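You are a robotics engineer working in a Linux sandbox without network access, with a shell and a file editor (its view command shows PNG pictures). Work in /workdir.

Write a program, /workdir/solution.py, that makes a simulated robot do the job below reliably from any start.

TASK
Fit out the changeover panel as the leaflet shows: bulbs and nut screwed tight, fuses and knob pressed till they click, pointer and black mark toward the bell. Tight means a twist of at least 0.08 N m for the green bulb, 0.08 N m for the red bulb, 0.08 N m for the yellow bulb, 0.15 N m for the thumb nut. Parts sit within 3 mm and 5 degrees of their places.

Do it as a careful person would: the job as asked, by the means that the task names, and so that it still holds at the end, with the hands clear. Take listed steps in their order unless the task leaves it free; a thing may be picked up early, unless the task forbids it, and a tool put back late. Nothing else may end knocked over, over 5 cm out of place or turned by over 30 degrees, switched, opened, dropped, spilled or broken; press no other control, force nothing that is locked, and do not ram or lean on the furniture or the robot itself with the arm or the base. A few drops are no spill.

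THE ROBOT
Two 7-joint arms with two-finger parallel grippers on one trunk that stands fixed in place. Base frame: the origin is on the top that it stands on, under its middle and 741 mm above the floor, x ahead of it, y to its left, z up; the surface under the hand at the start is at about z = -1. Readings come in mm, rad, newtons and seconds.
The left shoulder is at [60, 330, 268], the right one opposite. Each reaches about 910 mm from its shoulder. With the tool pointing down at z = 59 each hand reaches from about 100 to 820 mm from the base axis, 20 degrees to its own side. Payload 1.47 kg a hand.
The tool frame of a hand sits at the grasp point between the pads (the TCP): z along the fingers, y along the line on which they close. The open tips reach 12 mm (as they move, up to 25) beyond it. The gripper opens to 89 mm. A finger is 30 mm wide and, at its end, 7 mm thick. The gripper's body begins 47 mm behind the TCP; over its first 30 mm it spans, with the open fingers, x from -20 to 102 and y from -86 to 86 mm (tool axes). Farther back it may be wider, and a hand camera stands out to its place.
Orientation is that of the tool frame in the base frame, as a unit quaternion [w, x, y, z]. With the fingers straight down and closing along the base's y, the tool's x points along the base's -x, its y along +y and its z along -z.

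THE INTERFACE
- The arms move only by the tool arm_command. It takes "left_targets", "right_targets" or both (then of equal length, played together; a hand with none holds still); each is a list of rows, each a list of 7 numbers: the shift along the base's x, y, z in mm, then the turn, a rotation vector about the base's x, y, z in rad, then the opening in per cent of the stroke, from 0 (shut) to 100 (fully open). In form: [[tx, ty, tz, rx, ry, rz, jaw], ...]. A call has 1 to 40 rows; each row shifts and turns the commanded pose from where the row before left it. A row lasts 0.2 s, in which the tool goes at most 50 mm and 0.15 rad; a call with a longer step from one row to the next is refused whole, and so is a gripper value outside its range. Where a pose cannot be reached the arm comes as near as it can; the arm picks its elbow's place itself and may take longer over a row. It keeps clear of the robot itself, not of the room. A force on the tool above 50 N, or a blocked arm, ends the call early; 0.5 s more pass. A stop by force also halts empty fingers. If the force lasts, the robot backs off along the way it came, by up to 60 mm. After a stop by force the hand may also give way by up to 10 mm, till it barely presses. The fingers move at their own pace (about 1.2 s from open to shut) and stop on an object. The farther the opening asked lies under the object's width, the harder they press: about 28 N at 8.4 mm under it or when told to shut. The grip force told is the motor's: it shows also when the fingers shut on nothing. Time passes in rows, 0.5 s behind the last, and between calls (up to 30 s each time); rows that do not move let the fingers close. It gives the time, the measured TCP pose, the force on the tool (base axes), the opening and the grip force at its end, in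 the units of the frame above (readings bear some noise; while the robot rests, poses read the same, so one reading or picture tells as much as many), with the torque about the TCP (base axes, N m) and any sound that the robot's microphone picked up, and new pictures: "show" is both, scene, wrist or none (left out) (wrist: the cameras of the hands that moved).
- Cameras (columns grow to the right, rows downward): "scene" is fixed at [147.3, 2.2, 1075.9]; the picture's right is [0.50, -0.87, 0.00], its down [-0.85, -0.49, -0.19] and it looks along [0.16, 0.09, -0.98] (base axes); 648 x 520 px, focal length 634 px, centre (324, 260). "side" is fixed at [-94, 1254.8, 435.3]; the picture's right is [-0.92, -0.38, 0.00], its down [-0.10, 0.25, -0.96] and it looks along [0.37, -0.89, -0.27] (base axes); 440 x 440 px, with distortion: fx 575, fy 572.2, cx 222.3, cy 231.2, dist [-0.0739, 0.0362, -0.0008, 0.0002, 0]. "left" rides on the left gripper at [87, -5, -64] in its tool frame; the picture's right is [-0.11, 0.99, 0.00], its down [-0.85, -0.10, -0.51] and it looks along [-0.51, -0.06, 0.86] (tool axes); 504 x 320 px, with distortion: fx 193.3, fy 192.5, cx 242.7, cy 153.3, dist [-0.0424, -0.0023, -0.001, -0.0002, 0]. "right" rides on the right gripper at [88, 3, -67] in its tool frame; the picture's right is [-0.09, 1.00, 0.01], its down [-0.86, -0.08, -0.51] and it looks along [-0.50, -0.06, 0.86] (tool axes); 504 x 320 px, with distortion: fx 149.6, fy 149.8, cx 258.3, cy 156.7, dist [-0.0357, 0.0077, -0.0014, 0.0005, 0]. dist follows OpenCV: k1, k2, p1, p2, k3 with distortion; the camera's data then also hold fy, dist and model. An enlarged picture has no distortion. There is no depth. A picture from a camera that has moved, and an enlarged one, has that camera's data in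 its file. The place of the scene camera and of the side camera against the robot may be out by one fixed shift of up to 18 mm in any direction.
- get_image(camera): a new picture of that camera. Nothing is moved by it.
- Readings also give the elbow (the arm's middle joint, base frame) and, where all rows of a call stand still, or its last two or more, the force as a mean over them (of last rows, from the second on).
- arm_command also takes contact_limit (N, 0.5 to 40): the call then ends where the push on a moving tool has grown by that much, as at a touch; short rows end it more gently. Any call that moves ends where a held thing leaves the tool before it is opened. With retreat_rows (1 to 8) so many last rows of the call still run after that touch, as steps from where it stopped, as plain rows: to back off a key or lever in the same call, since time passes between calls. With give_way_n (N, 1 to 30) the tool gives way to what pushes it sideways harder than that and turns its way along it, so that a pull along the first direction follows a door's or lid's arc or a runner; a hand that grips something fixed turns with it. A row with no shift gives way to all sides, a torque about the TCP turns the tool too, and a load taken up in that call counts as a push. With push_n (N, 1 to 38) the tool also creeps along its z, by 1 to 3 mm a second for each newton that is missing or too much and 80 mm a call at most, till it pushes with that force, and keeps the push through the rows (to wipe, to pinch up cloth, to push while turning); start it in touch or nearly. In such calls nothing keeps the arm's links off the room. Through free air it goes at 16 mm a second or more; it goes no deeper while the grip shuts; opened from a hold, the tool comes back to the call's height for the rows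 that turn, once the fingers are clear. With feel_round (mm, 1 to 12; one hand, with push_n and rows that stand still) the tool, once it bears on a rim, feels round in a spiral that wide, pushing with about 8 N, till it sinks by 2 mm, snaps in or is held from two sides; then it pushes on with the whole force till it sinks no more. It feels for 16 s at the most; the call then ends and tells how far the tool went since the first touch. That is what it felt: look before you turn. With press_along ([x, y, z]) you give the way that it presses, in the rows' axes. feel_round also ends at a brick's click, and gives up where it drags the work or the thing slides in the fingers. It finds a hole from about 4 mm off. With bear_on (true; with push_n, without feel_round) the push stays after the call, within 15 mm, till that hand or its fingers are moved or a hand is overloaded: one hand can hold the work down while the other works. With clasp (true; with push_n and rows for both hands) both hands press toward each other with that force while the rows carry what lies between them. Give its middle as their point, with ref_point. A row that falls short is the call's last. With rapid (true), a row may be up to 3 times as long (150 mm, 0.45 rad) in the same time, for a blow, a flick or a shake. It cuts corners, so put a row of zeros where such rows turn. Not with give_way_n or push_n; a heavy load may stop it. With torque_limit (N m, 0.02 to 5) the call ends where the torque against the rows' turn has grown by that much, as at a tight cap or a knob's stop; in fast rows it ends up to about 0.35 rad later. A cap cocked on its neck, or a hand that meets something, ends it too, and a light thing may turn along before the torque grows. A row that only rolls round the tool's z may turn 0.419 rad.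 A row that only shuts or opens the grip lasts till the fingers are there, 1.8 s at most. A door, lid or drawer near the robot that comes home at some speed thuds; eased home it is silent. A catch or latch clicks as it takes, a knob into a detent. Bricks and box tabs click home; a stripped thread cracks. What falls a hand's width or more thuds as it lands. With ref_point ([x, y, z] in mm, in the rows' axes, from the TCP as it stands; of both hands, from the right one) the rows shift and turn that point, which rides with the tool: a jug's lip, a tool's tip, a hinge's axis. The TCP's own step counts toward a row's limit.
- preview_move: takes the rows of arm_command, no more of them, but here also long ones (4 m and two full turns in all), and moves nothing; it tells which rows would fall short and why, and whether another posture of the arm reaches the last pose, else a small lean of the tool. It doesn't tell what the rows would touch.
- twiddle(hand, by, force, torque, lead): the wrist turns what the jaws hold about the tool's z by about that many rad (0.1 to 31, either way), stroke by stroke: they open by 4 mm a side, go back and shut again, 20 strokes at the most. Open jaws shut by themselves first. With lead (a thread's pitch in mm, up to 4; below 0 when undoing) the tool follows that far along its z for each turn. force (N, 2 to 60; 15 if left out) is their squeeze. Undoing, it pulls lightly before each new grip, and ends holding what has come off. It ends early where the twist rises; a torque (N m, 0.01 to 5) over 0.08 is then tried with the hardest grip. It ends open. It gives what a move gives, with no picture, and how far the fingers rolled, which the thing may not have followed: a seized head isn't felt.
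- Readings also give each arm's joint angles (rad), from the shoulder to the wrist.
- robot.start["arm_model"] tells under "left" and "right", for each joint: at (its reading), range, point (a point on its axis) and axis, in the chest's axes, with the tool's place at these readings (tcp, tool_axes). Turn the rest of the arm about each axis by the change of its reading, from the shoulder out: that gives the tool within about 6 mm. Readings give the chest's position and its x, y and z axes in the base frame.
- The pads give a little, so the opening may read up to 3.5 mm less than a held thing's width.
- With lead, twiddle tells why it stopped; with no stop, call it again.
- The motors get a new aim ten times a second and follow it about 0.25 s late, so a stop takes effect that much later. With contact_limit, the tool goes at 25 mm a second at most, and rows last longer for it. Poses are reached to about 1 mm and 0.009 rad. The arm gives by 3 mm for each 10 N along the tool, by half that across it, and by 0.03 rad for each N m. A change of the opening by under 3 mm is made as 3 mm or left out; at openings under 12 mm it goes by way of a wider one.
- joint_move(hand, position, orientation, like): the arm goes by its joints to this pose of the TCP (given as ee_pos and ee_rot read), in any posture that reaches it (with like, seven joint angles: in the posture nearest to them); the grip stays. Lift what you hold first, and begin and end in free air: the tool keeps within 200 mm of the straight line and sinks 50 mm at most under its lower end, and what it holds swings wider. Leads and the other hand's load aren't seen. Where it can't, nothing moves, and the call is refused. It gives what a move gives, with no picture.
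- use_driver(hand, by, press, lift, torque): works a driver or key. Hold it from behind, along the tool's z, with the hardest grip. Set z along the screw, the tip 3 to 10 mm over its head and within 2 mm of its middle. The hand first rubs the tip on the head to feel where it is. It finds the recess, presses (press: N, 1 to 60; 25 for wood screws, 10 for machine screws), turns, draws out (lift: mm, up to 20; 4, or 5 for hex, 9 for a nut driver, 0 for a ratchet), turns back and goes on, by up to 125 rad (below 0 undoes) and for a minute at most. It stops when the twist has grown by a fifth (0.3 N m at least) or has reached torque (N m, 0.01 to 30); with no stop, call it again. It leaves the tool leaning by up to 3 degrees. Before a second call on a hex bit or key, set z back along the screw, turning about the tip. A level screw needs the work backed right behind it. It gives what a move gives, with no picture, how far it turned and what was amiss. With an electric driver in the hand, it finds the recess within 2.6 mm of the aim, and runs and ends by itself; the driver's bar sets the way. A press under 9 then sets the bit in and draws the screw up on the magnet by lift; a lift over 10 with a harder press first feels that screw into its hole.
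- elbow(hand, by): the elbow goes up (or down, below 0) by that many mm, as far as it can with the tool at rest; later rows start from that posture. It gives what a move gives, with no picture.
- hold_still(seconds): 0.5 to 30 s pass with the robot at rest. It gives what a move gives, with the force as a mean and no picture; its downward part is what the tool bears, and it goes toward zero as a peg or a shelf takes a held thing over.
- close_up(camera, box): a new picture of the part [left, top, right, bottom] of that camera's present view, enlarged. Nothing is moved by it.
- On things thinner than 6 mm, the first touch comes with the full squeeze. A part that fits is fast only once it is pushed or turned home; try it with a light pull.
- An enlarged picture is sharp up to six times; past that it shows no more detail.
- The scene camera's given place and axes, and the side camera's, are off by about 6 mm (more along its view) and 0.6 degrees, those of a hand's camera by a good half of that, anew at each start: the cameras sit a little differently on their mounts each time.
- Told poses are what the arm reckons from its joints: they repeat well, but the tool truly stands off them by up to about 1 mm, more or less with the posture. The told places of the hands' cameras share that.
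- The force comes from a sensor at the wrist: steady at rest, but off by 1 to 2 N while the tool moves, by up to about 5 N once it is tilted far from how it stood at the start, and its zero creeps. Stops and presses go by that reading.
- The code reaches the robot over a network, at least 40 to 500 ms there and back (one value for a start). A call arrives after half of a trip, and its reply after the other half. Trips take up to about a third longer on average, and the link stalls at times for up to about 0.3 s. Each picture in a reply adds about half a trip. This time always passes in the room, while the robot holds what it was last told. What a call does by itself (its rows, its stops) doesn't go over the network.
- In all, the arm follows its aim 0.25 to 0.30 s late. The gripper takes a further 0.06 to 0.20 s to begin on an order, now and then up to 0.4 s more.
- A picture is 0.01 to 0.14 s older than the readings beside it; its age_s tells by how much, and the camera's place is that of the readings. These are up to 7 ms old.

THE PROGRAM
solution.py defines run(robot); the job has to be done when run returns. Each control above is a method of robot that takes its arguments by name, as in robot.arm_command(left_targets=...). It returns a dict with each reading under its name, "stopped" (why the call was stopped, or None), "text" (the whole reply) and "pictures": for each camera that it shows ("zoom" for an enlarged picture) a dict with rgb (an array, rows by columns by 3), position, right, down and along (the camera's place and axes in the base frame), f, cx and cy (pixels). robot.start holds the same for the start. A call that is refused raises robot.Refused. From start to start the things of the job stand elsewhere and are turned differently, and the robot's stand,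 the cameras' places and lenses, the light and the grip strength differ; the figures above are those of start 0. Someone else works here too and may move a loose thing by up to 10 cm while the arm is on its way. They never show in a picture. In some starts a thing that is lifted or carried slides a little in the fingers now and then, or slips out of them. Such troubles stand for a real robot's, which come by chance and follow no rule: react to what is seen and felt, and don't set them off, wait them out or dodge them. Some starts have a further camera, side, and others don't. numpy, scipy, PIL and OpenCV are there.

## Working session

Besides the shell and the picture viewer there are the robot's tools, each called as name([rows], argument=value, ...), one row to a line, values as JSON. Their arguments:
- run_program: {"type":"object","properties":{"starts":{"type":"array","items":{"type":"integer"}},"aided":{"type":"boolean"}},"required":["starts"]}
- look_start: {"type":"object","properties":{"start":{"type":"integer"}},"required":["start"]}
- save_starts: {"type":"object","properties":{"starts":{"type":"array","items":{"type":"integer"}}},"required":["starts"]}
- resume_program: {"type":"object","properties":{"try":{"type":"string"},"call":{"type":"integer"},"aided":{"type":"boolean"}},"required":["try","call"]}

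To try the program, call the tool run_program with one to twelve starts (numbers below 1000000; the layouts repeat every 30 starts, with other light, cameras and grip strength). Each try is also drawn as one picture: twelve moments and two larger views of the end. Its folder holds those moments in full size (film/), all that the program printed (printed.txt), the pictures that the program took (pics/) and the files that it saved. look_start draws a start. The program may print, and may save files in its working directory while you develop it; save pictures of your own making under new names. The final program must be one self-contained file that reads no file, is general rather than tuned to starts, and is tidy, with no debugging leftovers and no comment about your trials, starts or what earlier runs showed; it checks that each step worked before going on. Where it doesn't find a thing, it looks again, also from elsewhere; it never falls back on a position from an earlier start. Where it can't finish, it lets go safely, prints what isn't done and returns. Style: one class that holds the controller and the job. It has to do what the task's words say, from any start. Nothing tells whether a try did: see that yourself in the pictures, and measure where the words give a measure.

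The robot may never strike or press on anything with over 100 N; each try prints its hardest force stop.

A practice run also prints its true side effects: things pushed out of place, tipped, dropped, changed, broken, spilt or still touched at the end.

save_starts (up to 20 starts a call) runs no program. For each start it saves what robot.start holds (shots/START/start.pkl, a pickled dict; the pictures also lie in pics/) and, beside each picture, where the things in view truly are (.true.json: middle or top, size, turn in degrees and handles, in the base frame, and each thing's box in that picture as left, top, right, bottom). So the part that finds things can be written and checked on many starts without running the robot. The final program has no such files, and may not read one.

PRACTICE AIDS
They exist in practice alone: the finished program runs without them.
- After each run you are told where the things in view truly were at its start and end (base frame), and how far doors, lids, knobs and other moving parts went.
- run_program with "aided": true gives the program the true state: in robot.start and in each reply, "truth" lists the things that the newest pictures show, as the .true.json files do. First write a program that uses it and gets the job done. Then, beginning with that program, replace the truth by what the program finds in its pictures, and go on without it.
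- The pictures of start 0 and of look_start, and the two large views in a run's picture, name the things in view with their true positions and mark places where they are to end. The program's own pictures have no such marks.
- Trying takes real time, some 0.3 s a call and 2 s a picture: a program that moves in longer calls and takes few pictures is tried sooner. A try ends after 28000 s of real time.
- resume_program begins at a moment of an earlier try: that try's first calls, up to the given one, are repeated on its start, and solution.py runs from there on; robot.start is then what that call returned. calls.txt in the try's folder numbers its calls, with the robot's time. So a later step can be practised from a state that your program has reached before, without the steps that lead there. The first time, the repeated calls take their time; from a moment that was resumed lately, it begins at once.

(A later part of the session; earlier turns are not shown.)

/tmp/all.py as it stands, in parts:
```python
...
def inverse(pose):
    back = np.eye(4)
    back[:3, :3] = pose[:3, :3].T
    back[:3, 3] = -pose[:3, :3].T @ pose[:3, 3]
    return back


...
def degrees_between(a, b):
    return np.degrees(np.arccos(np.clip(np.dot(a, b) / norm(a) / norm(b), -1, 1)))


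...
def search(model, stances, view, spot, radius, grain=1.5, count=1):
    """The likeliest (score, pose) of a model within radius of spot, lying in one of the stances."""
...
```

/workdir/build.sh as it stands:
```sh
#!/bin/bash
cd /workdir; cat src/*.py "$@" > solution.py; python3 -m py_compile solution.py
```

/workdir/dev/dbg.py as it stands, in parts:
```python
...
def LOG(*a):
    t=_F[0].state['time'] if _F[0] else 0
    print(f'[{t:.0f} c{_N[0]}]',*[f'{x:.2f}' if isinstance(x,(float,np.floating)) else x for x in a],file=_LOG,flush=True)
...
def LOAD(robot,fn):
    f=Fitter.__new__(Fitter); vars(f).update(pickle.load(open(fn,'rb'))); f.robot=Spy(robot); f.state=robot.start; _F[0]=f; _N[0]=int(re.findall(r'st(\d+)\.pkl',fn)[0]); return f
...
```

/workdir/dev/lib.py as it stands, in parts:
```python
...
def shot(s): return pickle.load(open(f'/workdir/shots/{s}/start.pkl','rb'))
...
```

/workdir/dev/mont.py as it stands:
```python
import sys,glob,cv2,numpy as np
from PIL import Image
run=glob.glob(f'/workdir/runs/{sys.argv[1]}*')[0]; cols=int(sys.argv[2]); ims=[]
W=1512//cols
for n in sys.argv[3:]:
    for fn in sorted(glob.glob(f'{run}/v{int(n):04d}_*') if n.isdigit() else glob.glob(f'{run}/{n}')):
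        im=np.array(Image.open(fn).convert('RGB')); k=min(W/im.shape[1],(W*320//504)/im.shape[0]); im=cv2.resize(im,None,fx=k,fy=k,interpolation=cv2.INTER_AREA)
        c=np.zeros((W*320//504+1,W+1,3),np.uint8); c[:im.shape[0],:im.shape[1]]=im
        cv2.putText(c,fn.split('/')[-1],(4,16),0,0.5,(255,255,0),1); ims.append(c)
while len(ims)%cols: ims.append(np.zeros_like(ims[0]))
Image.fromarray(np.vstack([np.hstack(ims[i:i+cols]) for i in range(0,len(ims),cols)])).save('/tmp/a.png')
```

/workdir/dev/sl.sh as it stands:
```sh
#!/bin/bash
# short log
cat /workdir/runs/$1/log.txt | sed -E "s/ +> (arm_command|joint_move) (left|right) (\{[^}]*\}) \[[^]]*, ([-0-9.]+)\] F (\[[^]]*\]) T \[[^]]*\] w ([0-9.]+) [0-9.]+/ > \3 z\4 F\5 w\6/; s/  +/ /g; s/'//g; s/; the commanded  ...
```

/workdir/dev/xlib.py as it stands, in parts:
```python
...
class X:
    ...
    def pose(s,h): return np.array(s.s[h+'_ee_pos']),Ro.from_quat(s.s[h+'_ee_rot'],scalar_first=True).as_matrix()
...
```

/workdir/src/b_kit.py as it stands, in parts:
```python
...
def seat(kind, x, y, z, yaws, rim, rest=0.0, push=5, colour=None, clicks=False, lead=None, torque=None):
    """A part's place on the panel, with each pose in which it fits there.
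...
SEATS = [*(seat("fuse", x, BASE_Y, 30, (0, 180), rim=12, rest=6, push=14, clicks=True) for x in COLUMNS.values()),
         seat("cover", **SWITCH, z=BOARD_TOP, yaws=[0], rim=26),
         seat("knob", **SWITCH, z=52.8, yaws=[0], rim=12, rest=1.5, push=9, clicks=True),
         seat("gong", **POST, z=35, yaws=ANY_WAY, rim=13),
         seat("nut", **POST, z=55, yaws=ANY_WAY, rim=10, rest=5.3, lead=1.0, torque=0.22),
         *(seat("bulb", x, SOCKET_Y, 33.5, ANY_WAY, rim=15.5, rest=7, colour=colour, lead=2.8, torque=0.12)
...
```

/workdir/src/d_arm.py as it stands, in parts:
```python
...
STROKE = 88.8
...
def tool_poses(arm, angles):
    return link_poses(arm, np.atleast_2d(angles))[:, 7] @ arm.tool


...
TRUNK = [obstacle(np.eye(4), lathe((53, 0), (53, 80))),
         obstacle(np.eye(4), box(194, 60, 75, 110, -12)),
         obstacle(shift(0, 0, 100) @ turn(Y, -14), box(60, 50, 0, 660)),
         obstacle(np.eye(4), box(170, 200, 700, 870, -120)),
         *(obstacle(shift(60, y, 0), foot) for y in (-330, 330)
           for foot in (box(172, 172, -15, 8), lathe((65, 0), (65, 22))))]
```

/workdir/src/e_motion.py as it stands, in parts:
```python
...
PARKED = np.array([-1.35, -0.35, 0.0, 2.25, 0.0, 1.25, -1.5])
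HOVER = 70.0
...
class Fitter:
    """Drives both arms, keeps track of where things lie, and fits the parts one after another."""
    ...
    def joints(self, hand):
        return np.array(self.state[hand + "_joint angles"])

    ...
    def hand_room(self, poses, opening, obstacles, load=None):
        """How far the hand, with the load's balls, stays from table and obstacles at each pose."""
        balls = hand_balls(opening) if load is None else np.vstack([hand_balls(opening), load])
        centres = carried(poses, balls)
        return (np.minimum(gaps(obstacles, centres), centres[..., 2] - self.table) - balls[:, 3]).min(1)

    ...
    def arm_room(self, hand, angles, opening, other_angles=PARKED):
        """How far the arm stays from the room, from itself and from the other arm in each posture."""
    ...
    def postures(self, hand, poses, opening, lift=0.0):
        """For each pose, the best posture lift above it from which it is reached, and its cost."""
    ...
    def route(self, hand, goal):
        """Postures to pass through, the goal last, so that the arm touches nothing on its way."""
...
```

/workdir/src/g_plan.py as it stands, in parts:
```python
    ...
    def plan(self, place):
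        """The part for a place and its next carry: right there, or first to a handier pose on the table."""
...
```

```bash
cd /workdir && dev/sl.sh 019_start4 150 | head -150
```

```text
[67 c43] SAVED 43
[67 c43] PLAN fuse right True 2.97 40 58 48.42 [303.97 340.43 1.63] [269.79 17.21 21.12]
[103 c47] refit fuse 0.84 [ 1.36 -0.61 -0.46 0.26 -0.01 -0.4 ]
[107 c50] refit fuse 0.85 [-0.05 0.1 -0.44 0.18 -0.03 0.04]
[110 c52] gripped 39.90 40 22.80 [ 0. 0.5 -0.5]
[112 c54] hold fuse 0.88 [-0.21 0.03 0.77 -0.19 0.31 0.28] 39.90
[118 c59] hold fuse 0.89 [-0.52 0.13 0.43 -0.05 -0.8 0.06] 39.90
[118 c60] panel 0.77 [-0.11 0.68 -0.01] [-0.05 0.09 -0.1 ]
[120 c62] > {push_n: 14} z72.6 F[-1.0, -0.4, 13.3] w39.90 []
[123 c62] sunk fuse [ 0.59 -0.5 4.63 -0.27 0.32 -0.33]
[123 c63] > {push_n: 2} z72.8 F[1.6, 2.9, 0.9] w39.90 []
[131 c69] panel 0.77 [-0.04 -0.45 0.05] [0.01 0.06 0.1 ]
[131 c70] inspect fuse 0.79 [ 0.3 -0.12 -0.49 -0.79 1.61 0.08]
[136 c73] > {push_n: 6} z86.5 F[0.5, -1.2, 4.9] w0.00 []
[139 c73] touch 4.90
[139 c74] > {push_n: 14} z85.2 F[-1.9, -3.3, 13.5] w0.00 []
[140 c75] > {push_n: 20} z80.7 F[-2.3, -7.5, 19.2] w0.00 [heard: snap]
[142 c76] > {push_n: 14} z80.7 F[-1.0, -4.9, 15.7] w0.00 []
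[144 c77] > {push_n: 4} z80.8 F[2.1, -0.2, 4.5] w0.00 []
[145 c77] pressed -0.80
[149 c80] inspect fuse 0.66 [ 0.31 -0.44 -0.02 0.13 -0.32 0.09]
[149 c80] SAVED 80
[149 c80] PLAN fuse right True 2.59 40 50 39.19 [406.34 343.92 1.87] [290.83 -46.11 21.12]
[155 c84] refit fuse 0.92 [ 0.62 -0.44 -0.05 0.12 0.1 0.31]
[160 c87] refit fuse 0.88 [ 0.06 -0.08 -0.36 -0.01 0.09 -0.01]
[162 c89] gripped 39.90 40 23.60 [ 0.3 0.5 -0.3]
[164 c91] hold fuse 0.88 [-0.13 -0.1 0.16 -0.04 0.06 0.11] 39.90
[170 c96] hold fuse 0.90 [-0.12 -0.1 0.04 0. 0.71 0.01] 39.90
[170 c97] panel 0.81 [0. 0.63 0.02] [-0.2 0.06 -0.01]
[172 c99] > {push_n: 14} z74.1 F[-1.8, -0.3, 13.5] w39.90 []
[175 c99] sunk fuse [ 0.02 -0.26 6.19 0.17 0.62 -0.09]
[175 c100] > {push_n: 2} z74.3 F[1.4, 3.5, 1.7] w39.90 []
[184 c106] panel 0.88 [-0.09 -0.51 -0.28] [0.08 0.12 0.03]
[184 c107] inspect fuse 0.76 [ 0.64 -0.1 0.16 0.16 0.74 -0.47]
[188 c110] > {push_n: 6} z87.0 F[-1.1, -1.3, 5.8] w0.00 []
[191 c110] touch 5.40
[191 c111] > {push_n: 14} z85.7 F[-2.8, -4.9, 16.6] w0.00 []
[193 c112] > {push_n: 20} z85.4 F[-3.4, -4.8, 20.1] w0.00 []
[195 c113] > {push_n: 26} z80.8 F[-5.8, -7.9, 27.6] w0.00 [heard: snap]
[196 c114] > {push_n: 14} z80.8 F[0.0, -2.2, 13.9] w0.00 []
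[198 c115] > {push_n: 4} z80.8 F[0.5, 0.1, 5.6] w0.00 []
[200 c115] pressed -0.80
[203 c118] inspect fuse 0.65 [-0.13 -0.19 -0.11 0.27 0.06 -0.06]
[203 c118] SAVED 118
[203 c118] PLAN fuse left True 3.12 40 58 55.93 [149.31 299.44 2.43] [ 311.97 -109.55 21.12]
[218 c125] refit fuse 0.76 [ 1.8 0.31 -0.66 -0.14 0.28 -0.41]
[222 c128] refit fuse 0.75 [ 0.04 -0.13 -0.92 0.09 -0.47 0.04]
[225 c130] gripped 39.90 40 22.70 [-0.1 1.4 0.7]
[226 c132] hold fuse 0.78 [-0.15 -0.31 0.68 0.16 0.28 -0.18] 39.90
[235 c137] hold fuse 0.87 [ 0.18 -0.16 -0.27 0.18 0.01 -0.09] 39.90
[235 c138] panel 0.89 [ 0.43 -0.61 -0.33] [-0.13 -0.08 0. ]
[236 c140] > {push_n: 14} z71.9 F[-3.0, 4.2, 12.9] w39.90 []
[240 c140] sunk fuse [-0.41 0.13 3.86 -0.09 0.41 0.36]
[240 c141] > {push_n: 2} z72.1 F[-1.0, 1.2, 2.8] w39.90 []
[248 c147] panel 0.88 [-0.56 0.19 -0.04] [-0.1 0.04 0.01]
[248 c148] inspect fuse 0.76 [ 0.39 0.34 -0.8 0.11 1.11 -0.37]
[252 c151] > {push_n: 6} z86.1 F[-1.1, 1.0, 5.9] w0.00 []
[256 c151] touch 4.50
[256 c152] > {push_n: 14} z85.8 F[-2.7, 3.4, 14.4] w0.00 []
[258 c153] > {push_n: 20} z85.1 F[-2.2, 4.5, 19.2] w0.00 []
[259 c154] > {push_n: 26} z80.7 F[-3.7, 7.5, 24.9] w0.00 [heard: snap]
[261 c155] > {push_n: 14} z80.8 F[-0.1, 0.3, 12.4] w0.00 []
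[263 c156] > {push_n: 4} z80.7 F[1.3, -1.5, 3.8] w0.00 []
[264 c156] pressed -0.90
[268 c159] inspect fuse 0.78 [ 0.44 0.88 0.01 0.01 -0.61 -0.14]
[268 c159] SAVED 159
[268 c159] PLAN cover right True 0.98 66 84 14.91 [ 282.44 -467.54 -8.96] [ 343.14 -203.68 13.12]
[283 c166] refit cover 0.93 [-0.41 0.82 -0.31 0.21 0.03 -0.05]
[287 c169] refit cover 0.85 [ 0.1 0.16 -0.14 0.06 -0.06 -0.05]
[290 c171] gripped 66.00 66 23.00 [0.1 0.6 0.5]
[292 c173] hold cover 0.74 [-0.02 -0.24 -0.27 -0.09 0.19 0.06] 66.00
[297 c177] hold cover 0.84 [ 0.03 0.05 0.01 -0.05 -0.02 0.06] 66.00
[297 c178] panel 0.76 [-0.23 1.96 -0.07] [-0.04 0.13 -0.19]
[299 c180] > {push_n: 5} z39.6 F[1.4, -1.2, 2.6] w66.00 []
[303 c180] sunk cover [ 0.8 0.87 -0.48 0.08 0.01 0.08]
[303 c181] > {push_n: 2} z39.6 F[-0.1, 0.4, 0.1] w66.00 []
[308 c184] inspect cover 0.87 [ 1.02 -0.05 -0.59 -0.03 0.08 0.23]
[308 c184] SAVED 184
[308 c184] PLAN knob right False 2.77 12 30 29.94 [ 88.99 -193.1 -8.89] [ 150. -160. -8.88]
[318 c188] refit knob 0.62 [-0.53 1.85 -0.09 0.11 -0.23 0.37]
[322 c191] refit knob 0.54 [ 0.22 0.18 0.26 0.03 -0.12 -0.03]
[322 c191] SETBACK knob it no longer lies where it did
[331 c205] SAVED 205
[331 c205] PLAN knob right False 2.77 12 30 29.94 [ 89.01 -193.07 -8.89] [ 150. -160. -8.88]
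[360 c210] refit knob 0.62 [-0.35 1.42 -0.11 0.11 -0.19 0.52]
[364 c213] refit knob 0.59 [ 0.06 0.07 0.07 0.02 -0.15 -0.16]
[367 c215] gripped 12.00 12 22.60 [-0.3 1. 0.8]
[369 c217] hold knob 0.68 [-0.3 -0.26 0.18 -0.09 -0.26 -0. ] 12.00
[373 c221] hold knob 0.61 [-0.09 0.06 0.16 -0.09 -0.09 -0. ] 12.00
[376 c223] > {contact_limit: 3} z25.2 F[-0.6, 1.5, 1.7] w12.00 [stopped in row 8 (right hand)]
[382 c225] PLAN knob left True 0.76 12 30 0.00 [ 150. -160. -8.88] [ 342.92 -201.72 43.92]
[398 c233] refit knob 0.75 [-0.19 -0.9 -0.06 0.15 -0. -0.09]
[402 c236] refit knob 0.66 [-0.33 0.09 0.22 0.14 -0.12 0.76]
[405 c238] gripped 12.00 12 23.20 [-0.4 -0.1 0. ]
[407 c240] hold knob 0.73 [ 0.18 -0.21 -0.1 0.01 -0.29 -0.06] 12.00
[416 c244] hold knob 0.73 [ 0.03 -0.01 -0.13 0.02 -0.39 -0.01] 12.00
[416 c245] panel 0.85 [ 1. -1.92 -0.16] [-0.23 0.09 0.31]
[418 c247] > {push_n: 9} z77.1 F[-1.8, 2.3, 8.5] w12.00 []
[421 c247] sunk knob [ 0.37 -0.39 1.39 0.3 -0.08 0.01]
[421 c248] > {push_n: 14} z77.1 F[-3.3, 5.4, 13.7] w12.00 []
[423 c249] > {push_n: 20} z77.0 F[-4.1, 6.7, 19.3] w12.00 []
[425 c250] > {push_n: 26} z75.9 F[-5.4, 9.6, 26.7] w12.00 [heard: snap]
[427 c251] > {push_n: 14} z75.9 F[-1.0, 0.0, 13.4] w12.00 []
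[428 c252] > {push_n: 4} z75.9 F[2.0, -5.9, 3.0] w12.00 []
[430 c253] > {push_n: 2} z75.9 F[1.3, -4.4, 2.3] w12.00 []
[434 c256] inspect knob 0.82 [ 0.39 -0.78 0.65 -2.01 -0. -0.02]
[434 c256] SAVED 256
[434 c256] PLAN gong left True 0.63 56 74 14.95 [ 340.23 -354.64 -8.92] [ 451.97 -167.29 26.12]
[442 c260] refit gong 0.91 [ 0. 0.06 -0.18 0.12 -0.01 -0.11]
[446 c263] refit gong 0.85 [-0.1 0.11 0.01 -0.02 0.02 0.4 ]
[450 c265] gripped 54.30 56 19.40 [-0.2 -0.3 0.1]
[451 c267] hold gong 0.82 [-0.16 -0.16 0.09 0.05 0.14 0.01] 54.30
[457 c271] hold gong 0.85 [-0.09 0.05 0.03 -0.04 -0.29 -0.01] 54.30
[457 c272] panel 0.87 [-1.8 -1.05 -0.11] [-0.09 0.05 -0.65]
[458 c274] > {push_n: 5} z52.7 F[-1.5, 0.4, 4.1] w54.30 []
[461 c274] sunk gong [-0.52 -0.15 -0.7 0.21 0.14 0.03]
[461 c275] > {push_n: 2} z52.7 F[0.0, -1.4, 2.2] w54.30 []
[466 c278] inspect gong 0.77 [-0.18 -0.18 -0.66 0.03 0. -0. ]
[466 c278] SAVED 278
[466 c278] PLAN nut right True 0.72 22.50 40.50 0.04 [ 474.37 -376.3 -8.85] [ 450.17 -168.34 46.12]
[484 c285] refit nut 0.82 [ 0.18 -0.59 0.24 0.05 0.14 -0.58]
[488 c288] refit nut 0.82 [ 0.11 0.23 -0.2 0.13 0.1 -0.25]
[492 c290] gripped 21.90 22.50 27.40 [-0.2 0. 0. ]
[493 c292] hold nut 0.86 [-0.23 -0.29 -0.04 -0.08 -0.07 0. ] 21.90
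[498 c296] hold nut 0.81 [-0.13 0.06 0.16 -0.06 0.03 0. ] 21.90
[498 c297] panel 0.78 [1.23 0.72 0.06] [-0.15 -0.01 0.39]
[499 c299] > {push_n: 5} z82.1 F[-2.7, -0.5, 5.5] w21.90 []
[502 c299] sunk nut [-0.43 0.19 5.66 -0.01 -0.12 -0.09]
[502 c300] > {push_n: 2} z82.1 F[-0.3, 0.4, 0.2] w21.90 []
[511 c306] panel 0.82 [-0.37 -0.38 0.2 ] [-0.17 0.05 -0.17]
[511 c307] inspect nut 0.82 [ 0.16 -0.16 0.42 0.16 0.07 -0. ]
[517 c311] > twiddle right {by: 31, torque: 0.22, lead: 1.0} [450.9, -168.9, 77.9] F [-0.2, 0.6, 0.1] T [-0.09, -0.02, -0.01] w 34.80 0.00 [fingers ro
[579 c312] > twiddle right {by: 31, torque: 0.22, lead: 1.0} [451.2, -168.5, 74.6] F [0.0, 0.3, 0.2] T [-0.04, -0.01, 0.0] w 34.80 0.00 [fingers rolle
[639 c313] > twiddle right {by: 31, torque: 0.22, lead: 1.0} [451.2, -168.3, 73.6] F [-0.5, 0.6, 0.2] T [-0.09, -0.07, 0.0] w 34.80 0.10 [fingers roll
[673 c313] screwed -1.47
[675 c315] inspect nut 0.84 [-0.14 0.01 0.17 0.21 0.5 -0. ]
[675 c315] SAVED 315
[675 c315] PLAN green bulb left True 1.43 28 46 39.96 [473.9 174.82 5.22] [384.19 55.08 24.62]
[689 c323] refit bulb 0.85 [ 0.99 1.06 -0.11 0.08 0.01 -0.22]
[693 c326] refit bulb 0.84 [-0. 0.04 -0.43 0.12 0.02 -0.04]
[696 c328] gripped 27.90 28 22.80 [ 0.1 -0.5 0.2]
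[698 c330] hold bulb 0.75 [-0.47 -0.05 0.46 0.07 -0.28 -0.11] 27.90
[705 c334] hold bulb 0.77 [-0.11 -0.08 0.13 -0.03 0.03 0.01] 27.90
[705 c335] panel 0.90 [ 0.08 -0.18 -0.59] [ 0.02 -0.06 0.12]
[707 c337] > {push_n: 5} z80.2 F[-1.2, 2.1, 3.5] w27.90 []
[710 c337] sunk green bulb [-0.13 0.21 6.83 0.2 0.29 0.08]
[710 c338] > {push_n: 2} z80.2 F[-0.7, 1.6, 0.7] w27.90 []
[720 c344] panel 0.89 [ 0.05 -0.06 -0.15] [-0.03 0. 0.02]
[720 c345] inspect green bulb 0.90 [ 0.28 -0.06 -0.25 -0.46 -1.33 0. ]
[725 c349] > twiddle left {by: 31, torque: 0.12, lead: 2.8} [384.3, 54.6, 77.5] F [-0.5, -0.2, 0.2] T [0.04, -0.09, 0.0] w 41.70 0.10 [fingers rolled:
```

```bash
cd /workdir && grep -B3 -A3 "passed its limit" runs/019_start0/log.txt | sed -E 's/ +/ /g' | cut -c1-260; for s in 1 3 9; do dev/sl.sh 019_start$s | grep -B6 REFUSED | grep "PLAN\|REFUS\|hold"| head -9; done
```

```text
[227 c128] > arm_command right {'push_n': 26} [243.8, 121.1, 93.3] F [-2.7, -5.8, 26.0] T [-0.22, 0.23, 0.04] w 0.00 22.70 []
[229 c129] > arm_command right {'push_n': 32} [243.8, 121.3, 93.2] F [-3.3, -6.3, 31.3] T [-0.26, 0.27, 0.03] w 0.00 22.50 []
[231 c130] > arm_command right {'push_n': 38} [243.8, 121.4, 93.0] F [-4.3, -7.5, 37.8] T [-0.32, 0.31, 0.02] w 0.00 22.60 []
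[232 c131] > arm_command right {'push_n': 38} [244.8, 119.4, 89.4] F [0.1, -0.4, 1.0] T [-0.06, 0.01, 0.0] w 0.00 22.10 ['heard: snap', 'stops so far: 1, the hardest at 203 N', 'stopped in row 3 (right hand): the force on the tool passed its limit at 203 N (th
[234 c132] > arm_command right {'push_n': 14} [244.4, 121.0, 89.3] F [-2.4, -6.5, 15.0] T [-0.29, 0.12, 0.02] w 0.00 22.40 ['stops so far: 1, the hardest at 203 N']
[235 c133] > arm_command right {'push_n': 4} [244.4, 120.3, 89.4] F [1.2, 0.2, 4.0] T [-0.03, 0.05, 0.02] w 0.00 22.40 ['stops so far: 1, the hardest at 203 N']
[236 c133] pressed 0.50
[63 c43] PLAN fuse right True 2.27 40 58 24.87 [195.82 -75.8 5.78] [301.16 -30.86 24.82]
[105 c54] hold fuse 0.90 [-0.12 -0.14 -0.04 0.05 0.02 -0.11] 40.00
[105 c54] REFUSED joint_move it found no way there; nothing moved
[123 c73] PLAN fuse right True 2.31 40 58 29.70 [195.45 -76.33 5.72] [301.16 -30.86 24.82]
[162 c85] hold fuse 0.92 [-0.18 -0.05 0.09 -0.18 -0.1 0.11] 40.00
[162 c85] REFUSED joint_move it found no way there; nothing moved
[178 c104] PLAN fuse right True 2.40 40 58 29.75 [195.37 -76.45 5.74] [301.16 -30.86 24.82]
[216 c116] hold fuse 0.92 [-0.24 -0.14 -0.1 0.01 -0.28 -0.05] 40.00
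[216 c116] REFUSED joint_move it found no way there; nothing moved
[178 c84] PLAN fuse left True 3.09 40 58 34.31 [ 84.63 236.22 10.66] [251.16 196.65 29.92]
[197 c95] hold fuse 0.93 [-1. -0.18 0.55 0.17 -0.37 -0.15] 40.00
[197 c95] REFUSED joint_move it found no way there; nothing moved
[217 c114] PLAN fuse left True 3.10 40 58 34.32 [ 84.65 236.48 10.66] [251.16 196.65 29.92]
[264 c126] hold fuse 0.91 [-1.14 -0.23 0.71 0.06 -0.39 -0.05] 40.00
[264 c126] REFUSED joint_move it found no way there; nothing moved
[286 c145] PLAN fuse left True 3.21 40 58 28.97 [ 84.15 235.94 10.55] [251.16 196.65 29.92]
[331 c157] hold fuse 0.89 [-0.65 -0.07 0.46 0.25 -0.16 -0.22] 40.00
[331 c157] REFUSED joint_move it found no way there; nothing moved
[194 c92] PLAN fuse right True 2.43 40 58 43.81 [181.16 149.91 7.49] [301.26 19.74 26.85]
[213 c104] hold fuse 0.89 [-0.12 -0.3 0.4 0.07 0.05 -0.26] 40.00
[213 c104] REFUSED joint_move it found no way there; nothing moved
[236 c124] PLAN fuse right True 2.24 40 58 38.78 [181.87 150.49 7.48] [301.26 19.74 26.85]
[283 c137] hold fuse 0.87 [-0.37 -0.1 0.49 -0.16 -0.41 0.06] 40.00
[283 c137] REFUSED joint_move it found no way there; nothing moved
[306 c157] PLAN fuse left True 2.76 40 58 29.02 [182.39 150.77 7.54] [301.26 19.74 26.85]
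[350 c169] hold fuse 0.92 [-0.59 -0.1 0.16 0.25 -0.62 -0.23] 40.00
[350 c169] REFUSED joint_move it found no way there; nothing moved
```

```bash
cd /workdir && cat > dev/press.py <<'EOF'
import re,sys,glob
for d in sorted(sum([glob.glob(f'/workdir/runs/{a}*') for a in sys.argv[1:]],[])):
    out=[];name=''
    for l in open(d+'/log.txt'):
        if 'PLAN' in l: name=l.split('PLAN ')[1].split()[0]
        m=re.search(r"'push_n': ([\d.]+)[^}]*\} \[([-\d.]+), ([-\d.]+), ([-\d.]+)\] F \[([-\d.]+), ([-\d.]+), ([-\d.]+)\]",l)
        if m and name in('fuse','knob'):
            n,x,y,z,fx,fy,fz=map(float,m.groups())
            if not out: p0=(x,y,z); out.append(re.findall(r'c\d+',l)[0])
            out.append(f"{fz:.0f}({fx:.0f},{fy:.0f})z{z-p0[2]:.1f}"+('*SNAP' if 'snap' in l else '')+('*POP' if 'pop\'' in l else '')+('!!'+re.findall(r'limit at (\d+)',l)[0] if 'limit at' in l else ''))
        elif out and 'sunk' not in l and 'touch' not in l:
            if len(out)>3 or 'SNAP' in ' '.join(out): print(d.split('/')[-1],name,' '.join(out))
            out=[]
EOF
python3 dev/press.py 015 019
```

```text
015_start0 fuse c149 31(-5,-9)z0.0*SNAP
015_start0 fuse c212 22(-3,-7)z0.0*SNAP
015_start3 fuse c71 20(-8,-0)z0.0*SNAP
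015_start7 fuse c65 23(-8,-10)z0.0*SNAP
015_start7 fuse c102 22(-3,-10)z0.0*SNAP
015_start7 fuse c146 22(-4,9)z0.0*SNAP
015_start7 knob c246 38(-8,19)z0.0*SNAP
019_start0 fuse c80 5(-1,-2)z0.0 14(-2,-3)z-0.2 20(-3,-5)z-0.4 26(-2,-4)z-1.7 33(-2,-8)z-5.0*SNAP 13(2,4)z-5.1 5(1,3)z-4.8
019_start0 fuse c125 6(-1,-1)z0.0 14(-2,-3)z-0.3 19(-3,-3)z-0.9 26(-3,-6)z-1.0 31(-3,-6)z-1.1 38(-4,-8)z-1.3 1(0,-0)z-4.9*SNAP!!203 15(-2,-6)z-5.0 4(1,0)z-4.9
019_start0 fuse c158 9(-1,3)z0.0*SNAP 0(0,1)z0.0
019_start0 knob c288 11(-3,5)z0.0 1(0,-1)z-8.6 14(-3,5)z-9.1 19(-4,7)z-9.2 25(-4,8)z-10.4*SNAP 12(-0,0)z-10.4 3(2,-4)z-10.5 3(2,-4)z-10.5
019_start3 fuse c78 5(-0,-0)z0.0 10(-1,0)z-3.7*SNAP 11(-2,0)z-3.8 6(-0,-2)z-3.7
019_start4 fuse c73 5(0,-1)z0.0 14(-2,-3)z-1.3 19(-2,-8)z-5.8*SNAP 16(-1,-5)z-5.8 4(2,-0)z-5.7
019_start4 fuse c110 6(-1,-1)z0.0 17(-3,-5)z-1.3 20(-3,-5)z-1.6 28(-6,-8)z-6.2*SNAP 14(0,-2)z-6.2 6(0,0)z-6.2
019_start4 fuse c151 6(-1,1)z0.0 14(-3,3)z-0.3 19(-2,4)z-1.0 25(-4,8)z-5.4*SNAP 12(-0,0)z-5.3 4(1,-2)z-5.4
019_start4 knob c247 8(-2,2)z0.0 14(-3,5)z0.0 19(-4,7)z-0.1 27(-5,10)z-1.2*SNAP 13(-1,0)z-1.2 3(2,-6)z-1.2 2(1,-4)z-1.2
019_start7 fuse c101 7(-2,1)z0.0 14(-2,4)z0.0 22(-3,7)z-4.2*SNAP 13(-2,2)z-4.2 4(1,-0)z-4.4
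019_start7 fuse c150 13(0,-4)z0.0*SNAP 1(2,0)z0.1
019_start7 fuse c195 14(-3,7)z0.0*SNAP 0(3,1)z0.1
019_start9 fuse c81 7(-1,-1)z0.0 14(-3,-1)z-0.3 19(-2,-3)z-0.3 26(-5,-5)z-0.5 31(-5,-6)z-0.6 38(-5,-8)z-0.9 38(-5,-9)z-4.8*SNAP 13(3,4)z-4.7 5(2,3)z-4.5
```

```bash
cd /workdir
cat >> dev/lib.py <<'EOF'
def saved(run,n):
    s=int(run.split('start')[1]); f=Fitter(SimpleNamespace(start=shot(s%20 if s%30>19 else s%30))); vars(f).update(pickle.load(open(f'/workdir/runs/{run}/st{n}.pkl','rb')))
    f.state=dict(f.state); f.state['right_joint angles']=f.state['left_joint angles']=PARKED
    for p in f.parts:
        if p.seat: p.seat=[s for s in SEATS if np.allclose(s.poses[0],p.seat.poses[0])][0]
    return f
EOF
cat > /tmp/an.py <<'EOF'
exec(open('dev/lib.py').read())
for run,n,k in (('019_start1',43,0),('019_start3',84,1),('019_start9',92,1),('019_start4',118,2),('019_start4',80,1)):
    f=saved(run,n); part,c=f.plan(SEATS[k]); h=c.hand; arm=f.arms[h]
    a=f.postures(h,(part.pose@c.hold.pose)[None],STROKE,HOVER)[0][0]; b=f.postures(h,(c.goal@c.hold.pose)[None],STROKE,HOVER)[0][0]
    f.state[h+'_joint angles']=a; part.in_hand=inverse(c.hold.pose); f.held[h]=part; f.state[h+'_grip_width']=40
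    R=f.route(h,b); print(run,h,a); print(np.array(R))
    for p,q in zip([a,*R],R):
        path=np.linspace(p,q,7); T=tool_poses(arm,path); print(' z',T[:,2,3].round(),'room',f.arm_room(h,path,40).round(),'mast',f.hand_room(T,40,TRUNK).round(),'tilt',np.array([degrees_between(t[:3,2],-Z) for t in T]).round())
EOF
timeout 500 python3 /tmp/an.py; sed -n 50,58p runs/019_start1/calls.txt;  sed -n 92,97p runs/019_start3/calls.txt
```

```text
019_start1 right [ 1.38 -0.01 -0.02  2.46 -0.29  1.06 -0.45]
[[ 1.43  0.67 -0.24  1.63 -0.41  1.86  2.65]]
 z [ 94. 100. 106. 113. 121. 130. 140.] room [43. 43. 43. 43. 38. 36. 31.] mast [ 31.  43.  74.  82.  88. 100. 100.] tilt [25. 31. 38. 44. 51. 58. 65.]
019_start3 left [ 1.2  -0.38 -0.    2.83  0.04  1.3   0.01]
[[ 1.54  0.05 -0.42  2.4  -0.42  1.58  2.79]]
 z [100. 108. 114. 120. 127. 136. 147.] room [43. 43. 43. 43. 43. 43. 43.] mast [ 62.  73.  76.  85.  84.  97. 100.] tilt [34. 37. 40. 43. 47. 51. 55.]
019_start9 right [ 1.63  0.2  -0.55  2.8  -0.58 -0.66  0.3 ]
[[ 1.42  0.08 -0.27  2.   -0.36  1.01 -0.17]
 [ 1.16  0.59 -0.01  1.52 -0.27  1.77 -0.34]]
 z [ 97.  95. 104. 123. 151. 186. 226.] room [43. 43. 43. 43. 43. 43. 43.] mast [ 45.  67.  74.  92. 100. 100. 100.] tilt [44. 37. 32. 27. 24. 21. 19.]
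 z [226. 209. 193. 179. 166. 154. 145.] room [43. 43. 43. 43. 43. 43. 43.] mast [100. 100. 100. 100. 100. 100. 100.] tilt [19. 20. 23. 28. 33. 39. 45.]
019_start4 left [ 1.4  -0.76 -1.66  2.62 -0.35  1.52 -2.42]
[[ 1.25  0.04 -0.83  1.85 -0.22  1.68 -1.28]
 [ 1.1   0.83 -0.    1.08 -0.09  1.83 -0.15]]
 z [ 89. 115. 152. 194. 233. 263. 281.] room [39. 43. 43. 43. 43. 43. 43.] mast [ 62.  90. 100. 100. 100. 100. 100.] tilt [56. 46. 38. 31. 27. 26. 27.]
 z [281. 284. 271. 246. 213. 175. 138.] room [43. 43. 43. 43. 43. 43. 43.] mast [100. 100. 100. 100. 100. 100. 100.] tilt [27. 29. 32. 33. 34. 35. 35.]
019_start4 right [ 0.66  0.92  0.37  1.29  0.5   0.73 -1.53]
[[ 1.11  0.35  0.09  1.67 -0.22  1.63 -0.78]
 [ 1.25  0.35 -0.01  1.97 -0.48  1.58 -0.46]]
 z [ 91.  98. 106. 118. 136. 161. 195.] room [43. 43. 43. 43. 41. 43. 43.] mast [ 72.  77.  83.  95. 100. 100. 100.] tilt [39. 31. 23. 17. 17. 22. 31.]
 z [195. 183. 172. 162. 153. 146. 139.] room [43. 43. 43. 43. 43. 43. 43.] mast [100. 100. 100. 100. 100. 100.  97.] tilt [31. 34. 37. 40. 44. 47. 50.]
50 100.9 s close_up
51 102.0 s arm_command
52 103.6 s arm_command
53 105.0 s arm_command
54 105.0 s close_up
55 106.6 s arm_command
56 107.8 s joint_move
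57 108.6 s arm_command
58 111.0 s arm_command
92 192.9 s arm_command
93 194.8 s arm_command
94 197.3 s arm_command
95 197.7 s close_up
96 200.0 s arm_command
97 201.5 s joint_move
```

```bash
cd /workdir && cat > dev/e10.py <<'EOF'
def run(robot):
    t=round(robot.start['time']); run,n,k={105:('019_start1',43,0),197:('019_start3',84,1),213:('019_start9',92,1)}[t]
    f=LOAD(robot,f'/workdir/runs/{run}/st{n}.pkl'); part,c=f.plan(SEATS[k]); h=c.hand; arm=f.arms[h]
    part.in_hand=inverse(c.hold.pose); f.held[h]=part; f.jaws[h]=31
    b=f.postures(h,(c.goal@c.hold.pose)[None],STROKE,HOVER)[0][0]; R=f.route(h,b); LOG(h,f.joints(h),np.array(R),arm.limits)
    def go(q,like=True):
        p=tool_poses(arm,q)[0]
        try:
            f.state=robot.joint_move(hand=h,position=p[:3,3].tolist(),orientation=np.roll(Rotation.from_matrix(p[:3,:3]).as_quat(),1).tolist(),**({'like':q.tolist()} if like else {})); LOG('ok',q,f.joints(h)-q,p[:3,3]); return True
        except robot.Refused as e: LOG('refused',q,p[:3,3],str(e)); return False
    for q in R:
        a=f.joints(h)
        if go(q): continue
        for s in np.linspace(0,1,9)[1:]: go(a+s*(q-a))
        LOG('back'); go(a)
        LOG('nolike'); go(q,False)
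        break
EOF
./build.sh dev/dbg.py dev/e10.py
```

```text
(no output)
```

resume_program(try="019_start1", call=54)

```text
start 1: the program ran to its end; ended at 118 s after 11 calls; force stops 0; side effects: cb fuse0 is still touched; picture: runs/020_start1/film.png
truly, at the start (base frame, mm): changeover panel middle [373.0, -145.0, 27.0], turned -80.0 degrees; switch cover middle [539.0, -366.0, 9.0], turned -111.0 degrees; bell gong middle [400.0, -419.0, 4.0], turned -108.0 degrees; green bulb middle [506.0, -6.0, 8.0], turned -25.0 degrees; red bulb middle [533.0, -134.0, 8.0], turned -107.0 degrees; yellow bulb middle [190.0, 230.0, 8.0], turned -149.0 degrees; porcelain fuse middle [189.0, -60.0, 5.0], turned 115.0 degrees; porcelain fuse middle [74.0, 72.0, 5.0], turned 59.0 degrees; porcelain fuse middle [518.0, 171.0, 5.0], turned 35.0 degrees; pointer knob middle [205.0, -389.0, 5.0], turned -11.0 degrees; thumb nut middle [457.0, -482.0, 1.0], turned -162.0 degrees; bulb block middle [361.0, 94.0, 6.0], turned -81.0 degrees; leaflet middle [693.0, -96.0, 127.0], turned -84.0 degrees; grooved block middle [320.0, 162.0, 4.0], turned -80.0 degrees; broad beans tin middle [801.0, -577.0, 48.0], turned -95.0 degrees
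truly, at the end (base frame, mm): changeover panel middle [373.0, -145.0, 27.0], turned -80.0 degrees; switch cover middle [539.0, -366.0, 9.0], turned -111.0 degrees; bell gong middle [400.0, -419.0, 4.0], turned -108.0 degrees; green bulb middle [506.0, -6.0, 8.0], turned -25.0 degrees; red bulb middle [533.0, -134.0, 8.0], turned -107.0 degrees; yellow bulb middle [190.0, 230.0, 8.0], turned -149.0 degrees; porcelain fuse middle [302.0, -32.0, 112.0], turned 100.0 degrees; porcelain fuse middle [74.0, 72.0, 5.0], turned 59.0 degrees; porcelain fuse middle [518.0, 171.0, 5.0], turned 35.0 degrees; pointer knob middle [205.0, -389.0, 5.0], turned -11.0 degrees; thumb nut middle [457.0, -482.0, 1.0], turned -162.0 degrees; bulb block middle [361.0, 94.0, 6.0], turned -81.0 degrees; grooved block middle [320.0, 162.0, 4.0], turned -80.0 degrees; leaflet middle [693.0, -96.0, 127.0], turned -84.0 degrees
```

resume_program(try="019_start9", call=104)

```text
start 9: the program ran to its end; ended at 227 s after 11 calls; force stops 0; side effects: cb fuse0 is still touched; picture: runs/021_start9/film.png
truly, at the start (base frame, mm): changeover panel middle [348.0, -39.0, 29.0], turned -92.0 degrees; switch cover middle [429.0, -286.0, 12.0], turned 146.0 degrees; bell gong middle [400.0, -390.0, 7.0], turned 136.0 degrees; green bulb middle [242.0, 378.0, 11.0], turned 83.0 degrees; red bulb middle [188.0, 251.0, 11.0], turned 159.0 degrees; yellow bulb middle [386.0, 383.0, 11.0], turned 82.0 degrees; porcelain fuse middle [179.0, 133.0, 8.0], turned -98.0 degrees; porcelain fuse middle [476.0, 353.0, 8.0], turned 91.0 degrees; porcelain fuse middle [507.0, -16.0, 8.0], turned -67.0 degrees; pointer knob middle [330.0, -306.0, 7.0], turned -149.0 degrees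; thumb nut middle [253.0, -337.0, 4.0], turned 120.0 degrees; bulb block middle [346.0, 202.0, 9.0], turned -104.0 degrees; leaflet middle [657.0, -46.0, 129.0], turned -91.0 degrees; grooved block middle [382.0, 281.0, 6.0], turned -98.0 degrees; istikan tea glass middle [675.0, 402.0, 42.0], turned -43.0 degrees
truly, at the end (base frame, mm): changeover panel middle [348.0, -39.0, 29.0], turned -92.0 degrees; switch cover middle [429.0, -286.0, 12.0], turned 146.0 degrees; bell gong middle [400.0, -390.0, 7.0], turned 136.0 degrees; green bulb middle [242.0, 378.0, 11.0], turned 83.0 degrees; red bulb middle [188.0, 251.0, 11.0], turned 159.0 degrees; yellow bulb middle [386.0, 383.0, 11.0], turned 82.0 degrees; porcelain fuse middle [328.0, 116.0, 189.0], turned 106.0 degrees; porcelain fuse middle [303.0, 88.0, 45.0], turned -92.0 degrees; porcelain fuse middle [507.0, -16.0, 8.0], turned -67.0 degrees; pointer knob middle [330.0, -306.0, 7.0], turned -149.0 degrees; thumb nut middle [253.0, -337.0, 4.0], turned 120.0 degrees; bulb block middle [346.0, 202.0, 9.0], turned -104.0 degrees; grooved block middle [382.0, 281.0, 6.0], turned -98.0 degrees; leaflet middle [657.0, -46.0, 129.0], turned -91.0 degrees
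```

```bash
cd /workdir && cat runs/020*/log.txt runs/021*/log.txt | sed -E 's/ +/ /g'
```

```text
[105 c43] right [ 1.09 -0.02 0.27 2.47 -0.29 1.06 -0.46] [[ 1.43 0.67 -0.24 1.63 -0.41 1.86 2.65]] [[-3.05 -2.02 -3.05 -0.05 -3.05 -1.66 -3.05]
 [ 3.05 2.06 3.05 3.16 3.05 3.11 3.05]]
[105 c43] refused [ 1.43 0.67 -0.24 1.63 -0.41 1.86 2.65] [297.81 -12.55 140.11] it found no way there; nothing moved
[108 c43] ok [ 1.13 0.07 0.2 2.36 -0.3 1.16 -0.07] [-0.05 0. 0.06 -0. -0. 0. 0. ] [190.33 -29.07 98.36]
[109 c43] ok [ 1.18 0.15 0.14 2.26 -0.32 1.26 0.32] [-0.09 0. 0.09 0. -0.01 0. 0.01] [205.45 -24.79 101.39]
[110 c43] ok [ 1.22 0.24 0.08 2.15 -0.33 1.36 0.71] [-0.03 0. 0.04 -0. -0.01 0. 0. ] [221.92 -21.89 104.52]
[112 c43] ok [ 1.26 0.32 0.01 2.05 -0.35 1.46 1.1 ] [-0.04 0.01 0.05 -0.01 -0.01 0.01 0.01] [239.01 -20.02 108.33]
[113 c43] ok [ 1.3 0.41 -0.05 1.94 -0.36 1.56 1.48] [-0.04 -0. 0.05 -0. -0.01 0.01 0.01] [255.96 -18.71 113.39]
[114 c43] ok [ 1.34 0.49 -0.11 1.84 -0.38 1.66 1.87] [-0.03 -0. 0.04 -0. -0.01 0.01 0.01] [271.98 -17.42 120.19]
[115 c43] ok [ 1.39 0.58 -0.17 1.73 -0.39 1.76 2.26] [-0.02 0. 0.02 -0. -0.01 0.01 0.01] [286.23 -15.56 129.06]
[116 c43] ok [ 1.43 0.67 -0.24 1.63 -0.41 1.86 2.65] [ 0.01 0. -0.01 -0. 0. 0. -0. ] [297.81 -12.55 140.11]
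[116 c43] back
[116 c43] refused [ 1.09 -0.02 0.27 2.47 -0.29 1.06 -0.46] [177.23 -34.99 94.91] it found no way there; nothing moved
[116 c43] nolike
[118 c43] ok [ 1.43 0.67 -0.24 1.63 -0.41 1.86 2.65] [ 0.44 0.17 -0.58 0.02 0.26 -0.09 -0.26] [297.81 -12.55 140.11]
[213 c92] right [ 1.62 0.2 -0.54 2.8 -0.55 -0.66 0.29] [[ 1.41 0.08 -0.26 2. -0.35 1.01 -0.18]
 [ 1.16 0.59 -0.01 1.52 -0.27 1.77 -0.34]] [[-3.05 -2.02 -3.05 -0.05 -3.05 -1.66 -3.05]
 [ 3.05 2.06 3.05 3.16 3.05 3.11 3.05]]
[213 c92] refused [ 1.41 0.08 -0.26 2. -0.35 1.01 -0.18] [317.41 109.21 224.19] it found no way there; nothing moved
[216 c92] ok [ 1.6 0.19 -0.5 2.7 -0.53 -0.45 0.23] [ 0.03 0.01 -0.04 -0.01 -0.03 -0. 0.02] [204.03 119.8 93.75]
[218 c92] ok [ 1.57 0.17 -0.47 2.6 -0.5 -0.24 0.17] [ 0.02 0.01 -0.04 -0.01 -0.08 -0. 0.08] [231.28 132. 97.11]
[219 c92] ok [ 1.55 0.16 -0.43 2.5 -0.48 -0.04 0.11] [-0.06 -0. 0.04 -0.01 -0.11 0.01 0.09] [256.53 139.67 106.58]
[220 c92] ok [ 1.52 0.14 -0.4 2.4 -0.45 0.17 0.06] [-0.09 -0. 0.09 -0. -0.05 0.01 0.04] [278.57 142.65 121.59]
[221 c92] ok [ 1.49 0.13 -0.36 2.3 -0.43 0.38 -0. ] [-0.08 -0.01 0.08 0. -0.03 0. 0.02] [296.36 140.92 141.51]
[223 c92] ok [ 1.47 0.11 -0.33 2.2 -0.4 0.59 -0.06] [-0.06 -0. 0.06 0. -0.01 -0.01 0. ] [309.08 134.61 165.66]
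[224 c92] ok [ 1.44 0.1 -0.29 2.1 -0.38 0.8 -0.12] [-0.03 -0. 0.03 0. -0.01 -0. 0. ] [316.19 123.94 193.41]
[225 c92] ok [ 1.41 0.08 -0.26 2. -0.35 1.01 -0.18] [-0.01 -0. 0.01 0. -0. -0.01 0. ] [317.41 109.21 224.19]
[225 c92] back
[225 c92] refused [ 1.62 0.2 -0.54 2.8 -0.55 -0.66 0.29] [176.11 103.38 96.89] it found no way there; nothing moved
[225 c92] nolike
[227 c92] ok [ 1.41 0.08 -0.26 2. -0.35 1.01 -0.18] [-0.01 -0. 0.01 0.01 -0. -0.01 0. ] [317.41 109.21 224.19]
```

```bash
cd /workdir; dev/sl.sh 019_start7 | grep "search\|SAVED" | head -22; ls runs/019_start7 | grep "v.*\(survey\|search\)" | head -22 | tr '\n' ' '
```

```text
[73 c46] SAVED 46
[134 c71] SAVED 71
[214 c108] SAVED 108
[295 c154] SAVED 154
[365 c199] SAVED 199
[408 c224] SAVED 224
[408 c224] search [410. 180. 3.15] left -0.03 [(knob, None)]
[424 c232] search [ 200. -390. 3.15] right -0.03 [(knob, None)]
[437 c239] search [200. 420. 3.15] left -0.03 [(knob, None)]
[447 c245] search [410. 0. 3.15] right -0.02 [(knob, None)]
[460 c252] search [110. 0. 3.15] left -0.03 [(knob, None)]
[478 c260] search [500. 330. 3.15] left -0.02 [(knob, None)]
[486 c265] search [230. 180. 3.15] left -0.03 [(knob, None)]
[494 c270] search [260. 600. 3.15] left -0.03 [(knob, None)]
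[502 c275] search [ 350. -210. 3.15] right -0.03 [(knob, None)]
[513 c282] search [ 170. -570. 3.15] right -0.03 [(knob, None)]
[522 c287] search [ 140. -180. 3.15] right -0.03 [(knob, None)]
[529 c292] search [ 410. -420. 3.15] right -0.03 [(knob, None)]
[535 c296] search [350. 360. 3.15] left -0.03 [(knob, None)]
[544 c302] search [440. 600. 3.15] left -0.02 [(knob, None)]
[553 c308] search [ 530. -210. 3.15] right -0.02 [(knob, None)]
[566 c315] search [260. 0. 3.15] left -0.03 [(knob, None)]
v0046_survey.jpg v0071_survey.jpg v0232_search.jpg v0239_search.jpg v0245_search.jpg v0252_search.jpg v0260_search.jpg v0265_search.jpg v0270_search.jpg v0275_search.jpg v0282_search.jpg v0287_search.jpg v0292_search.jpg v0296_search.jpg v0302_search.jpg v0308_search.jpg v0315_search.jpg v0323_search.jpg v0330_search.jpg v0336_search.jpg v0343_search.jpg v0347_search.jpg 
```

```bash
cd /workdir && python3 dev/mont.py 019_start7 2 71 239 287 296
```

```text
(no output)
```

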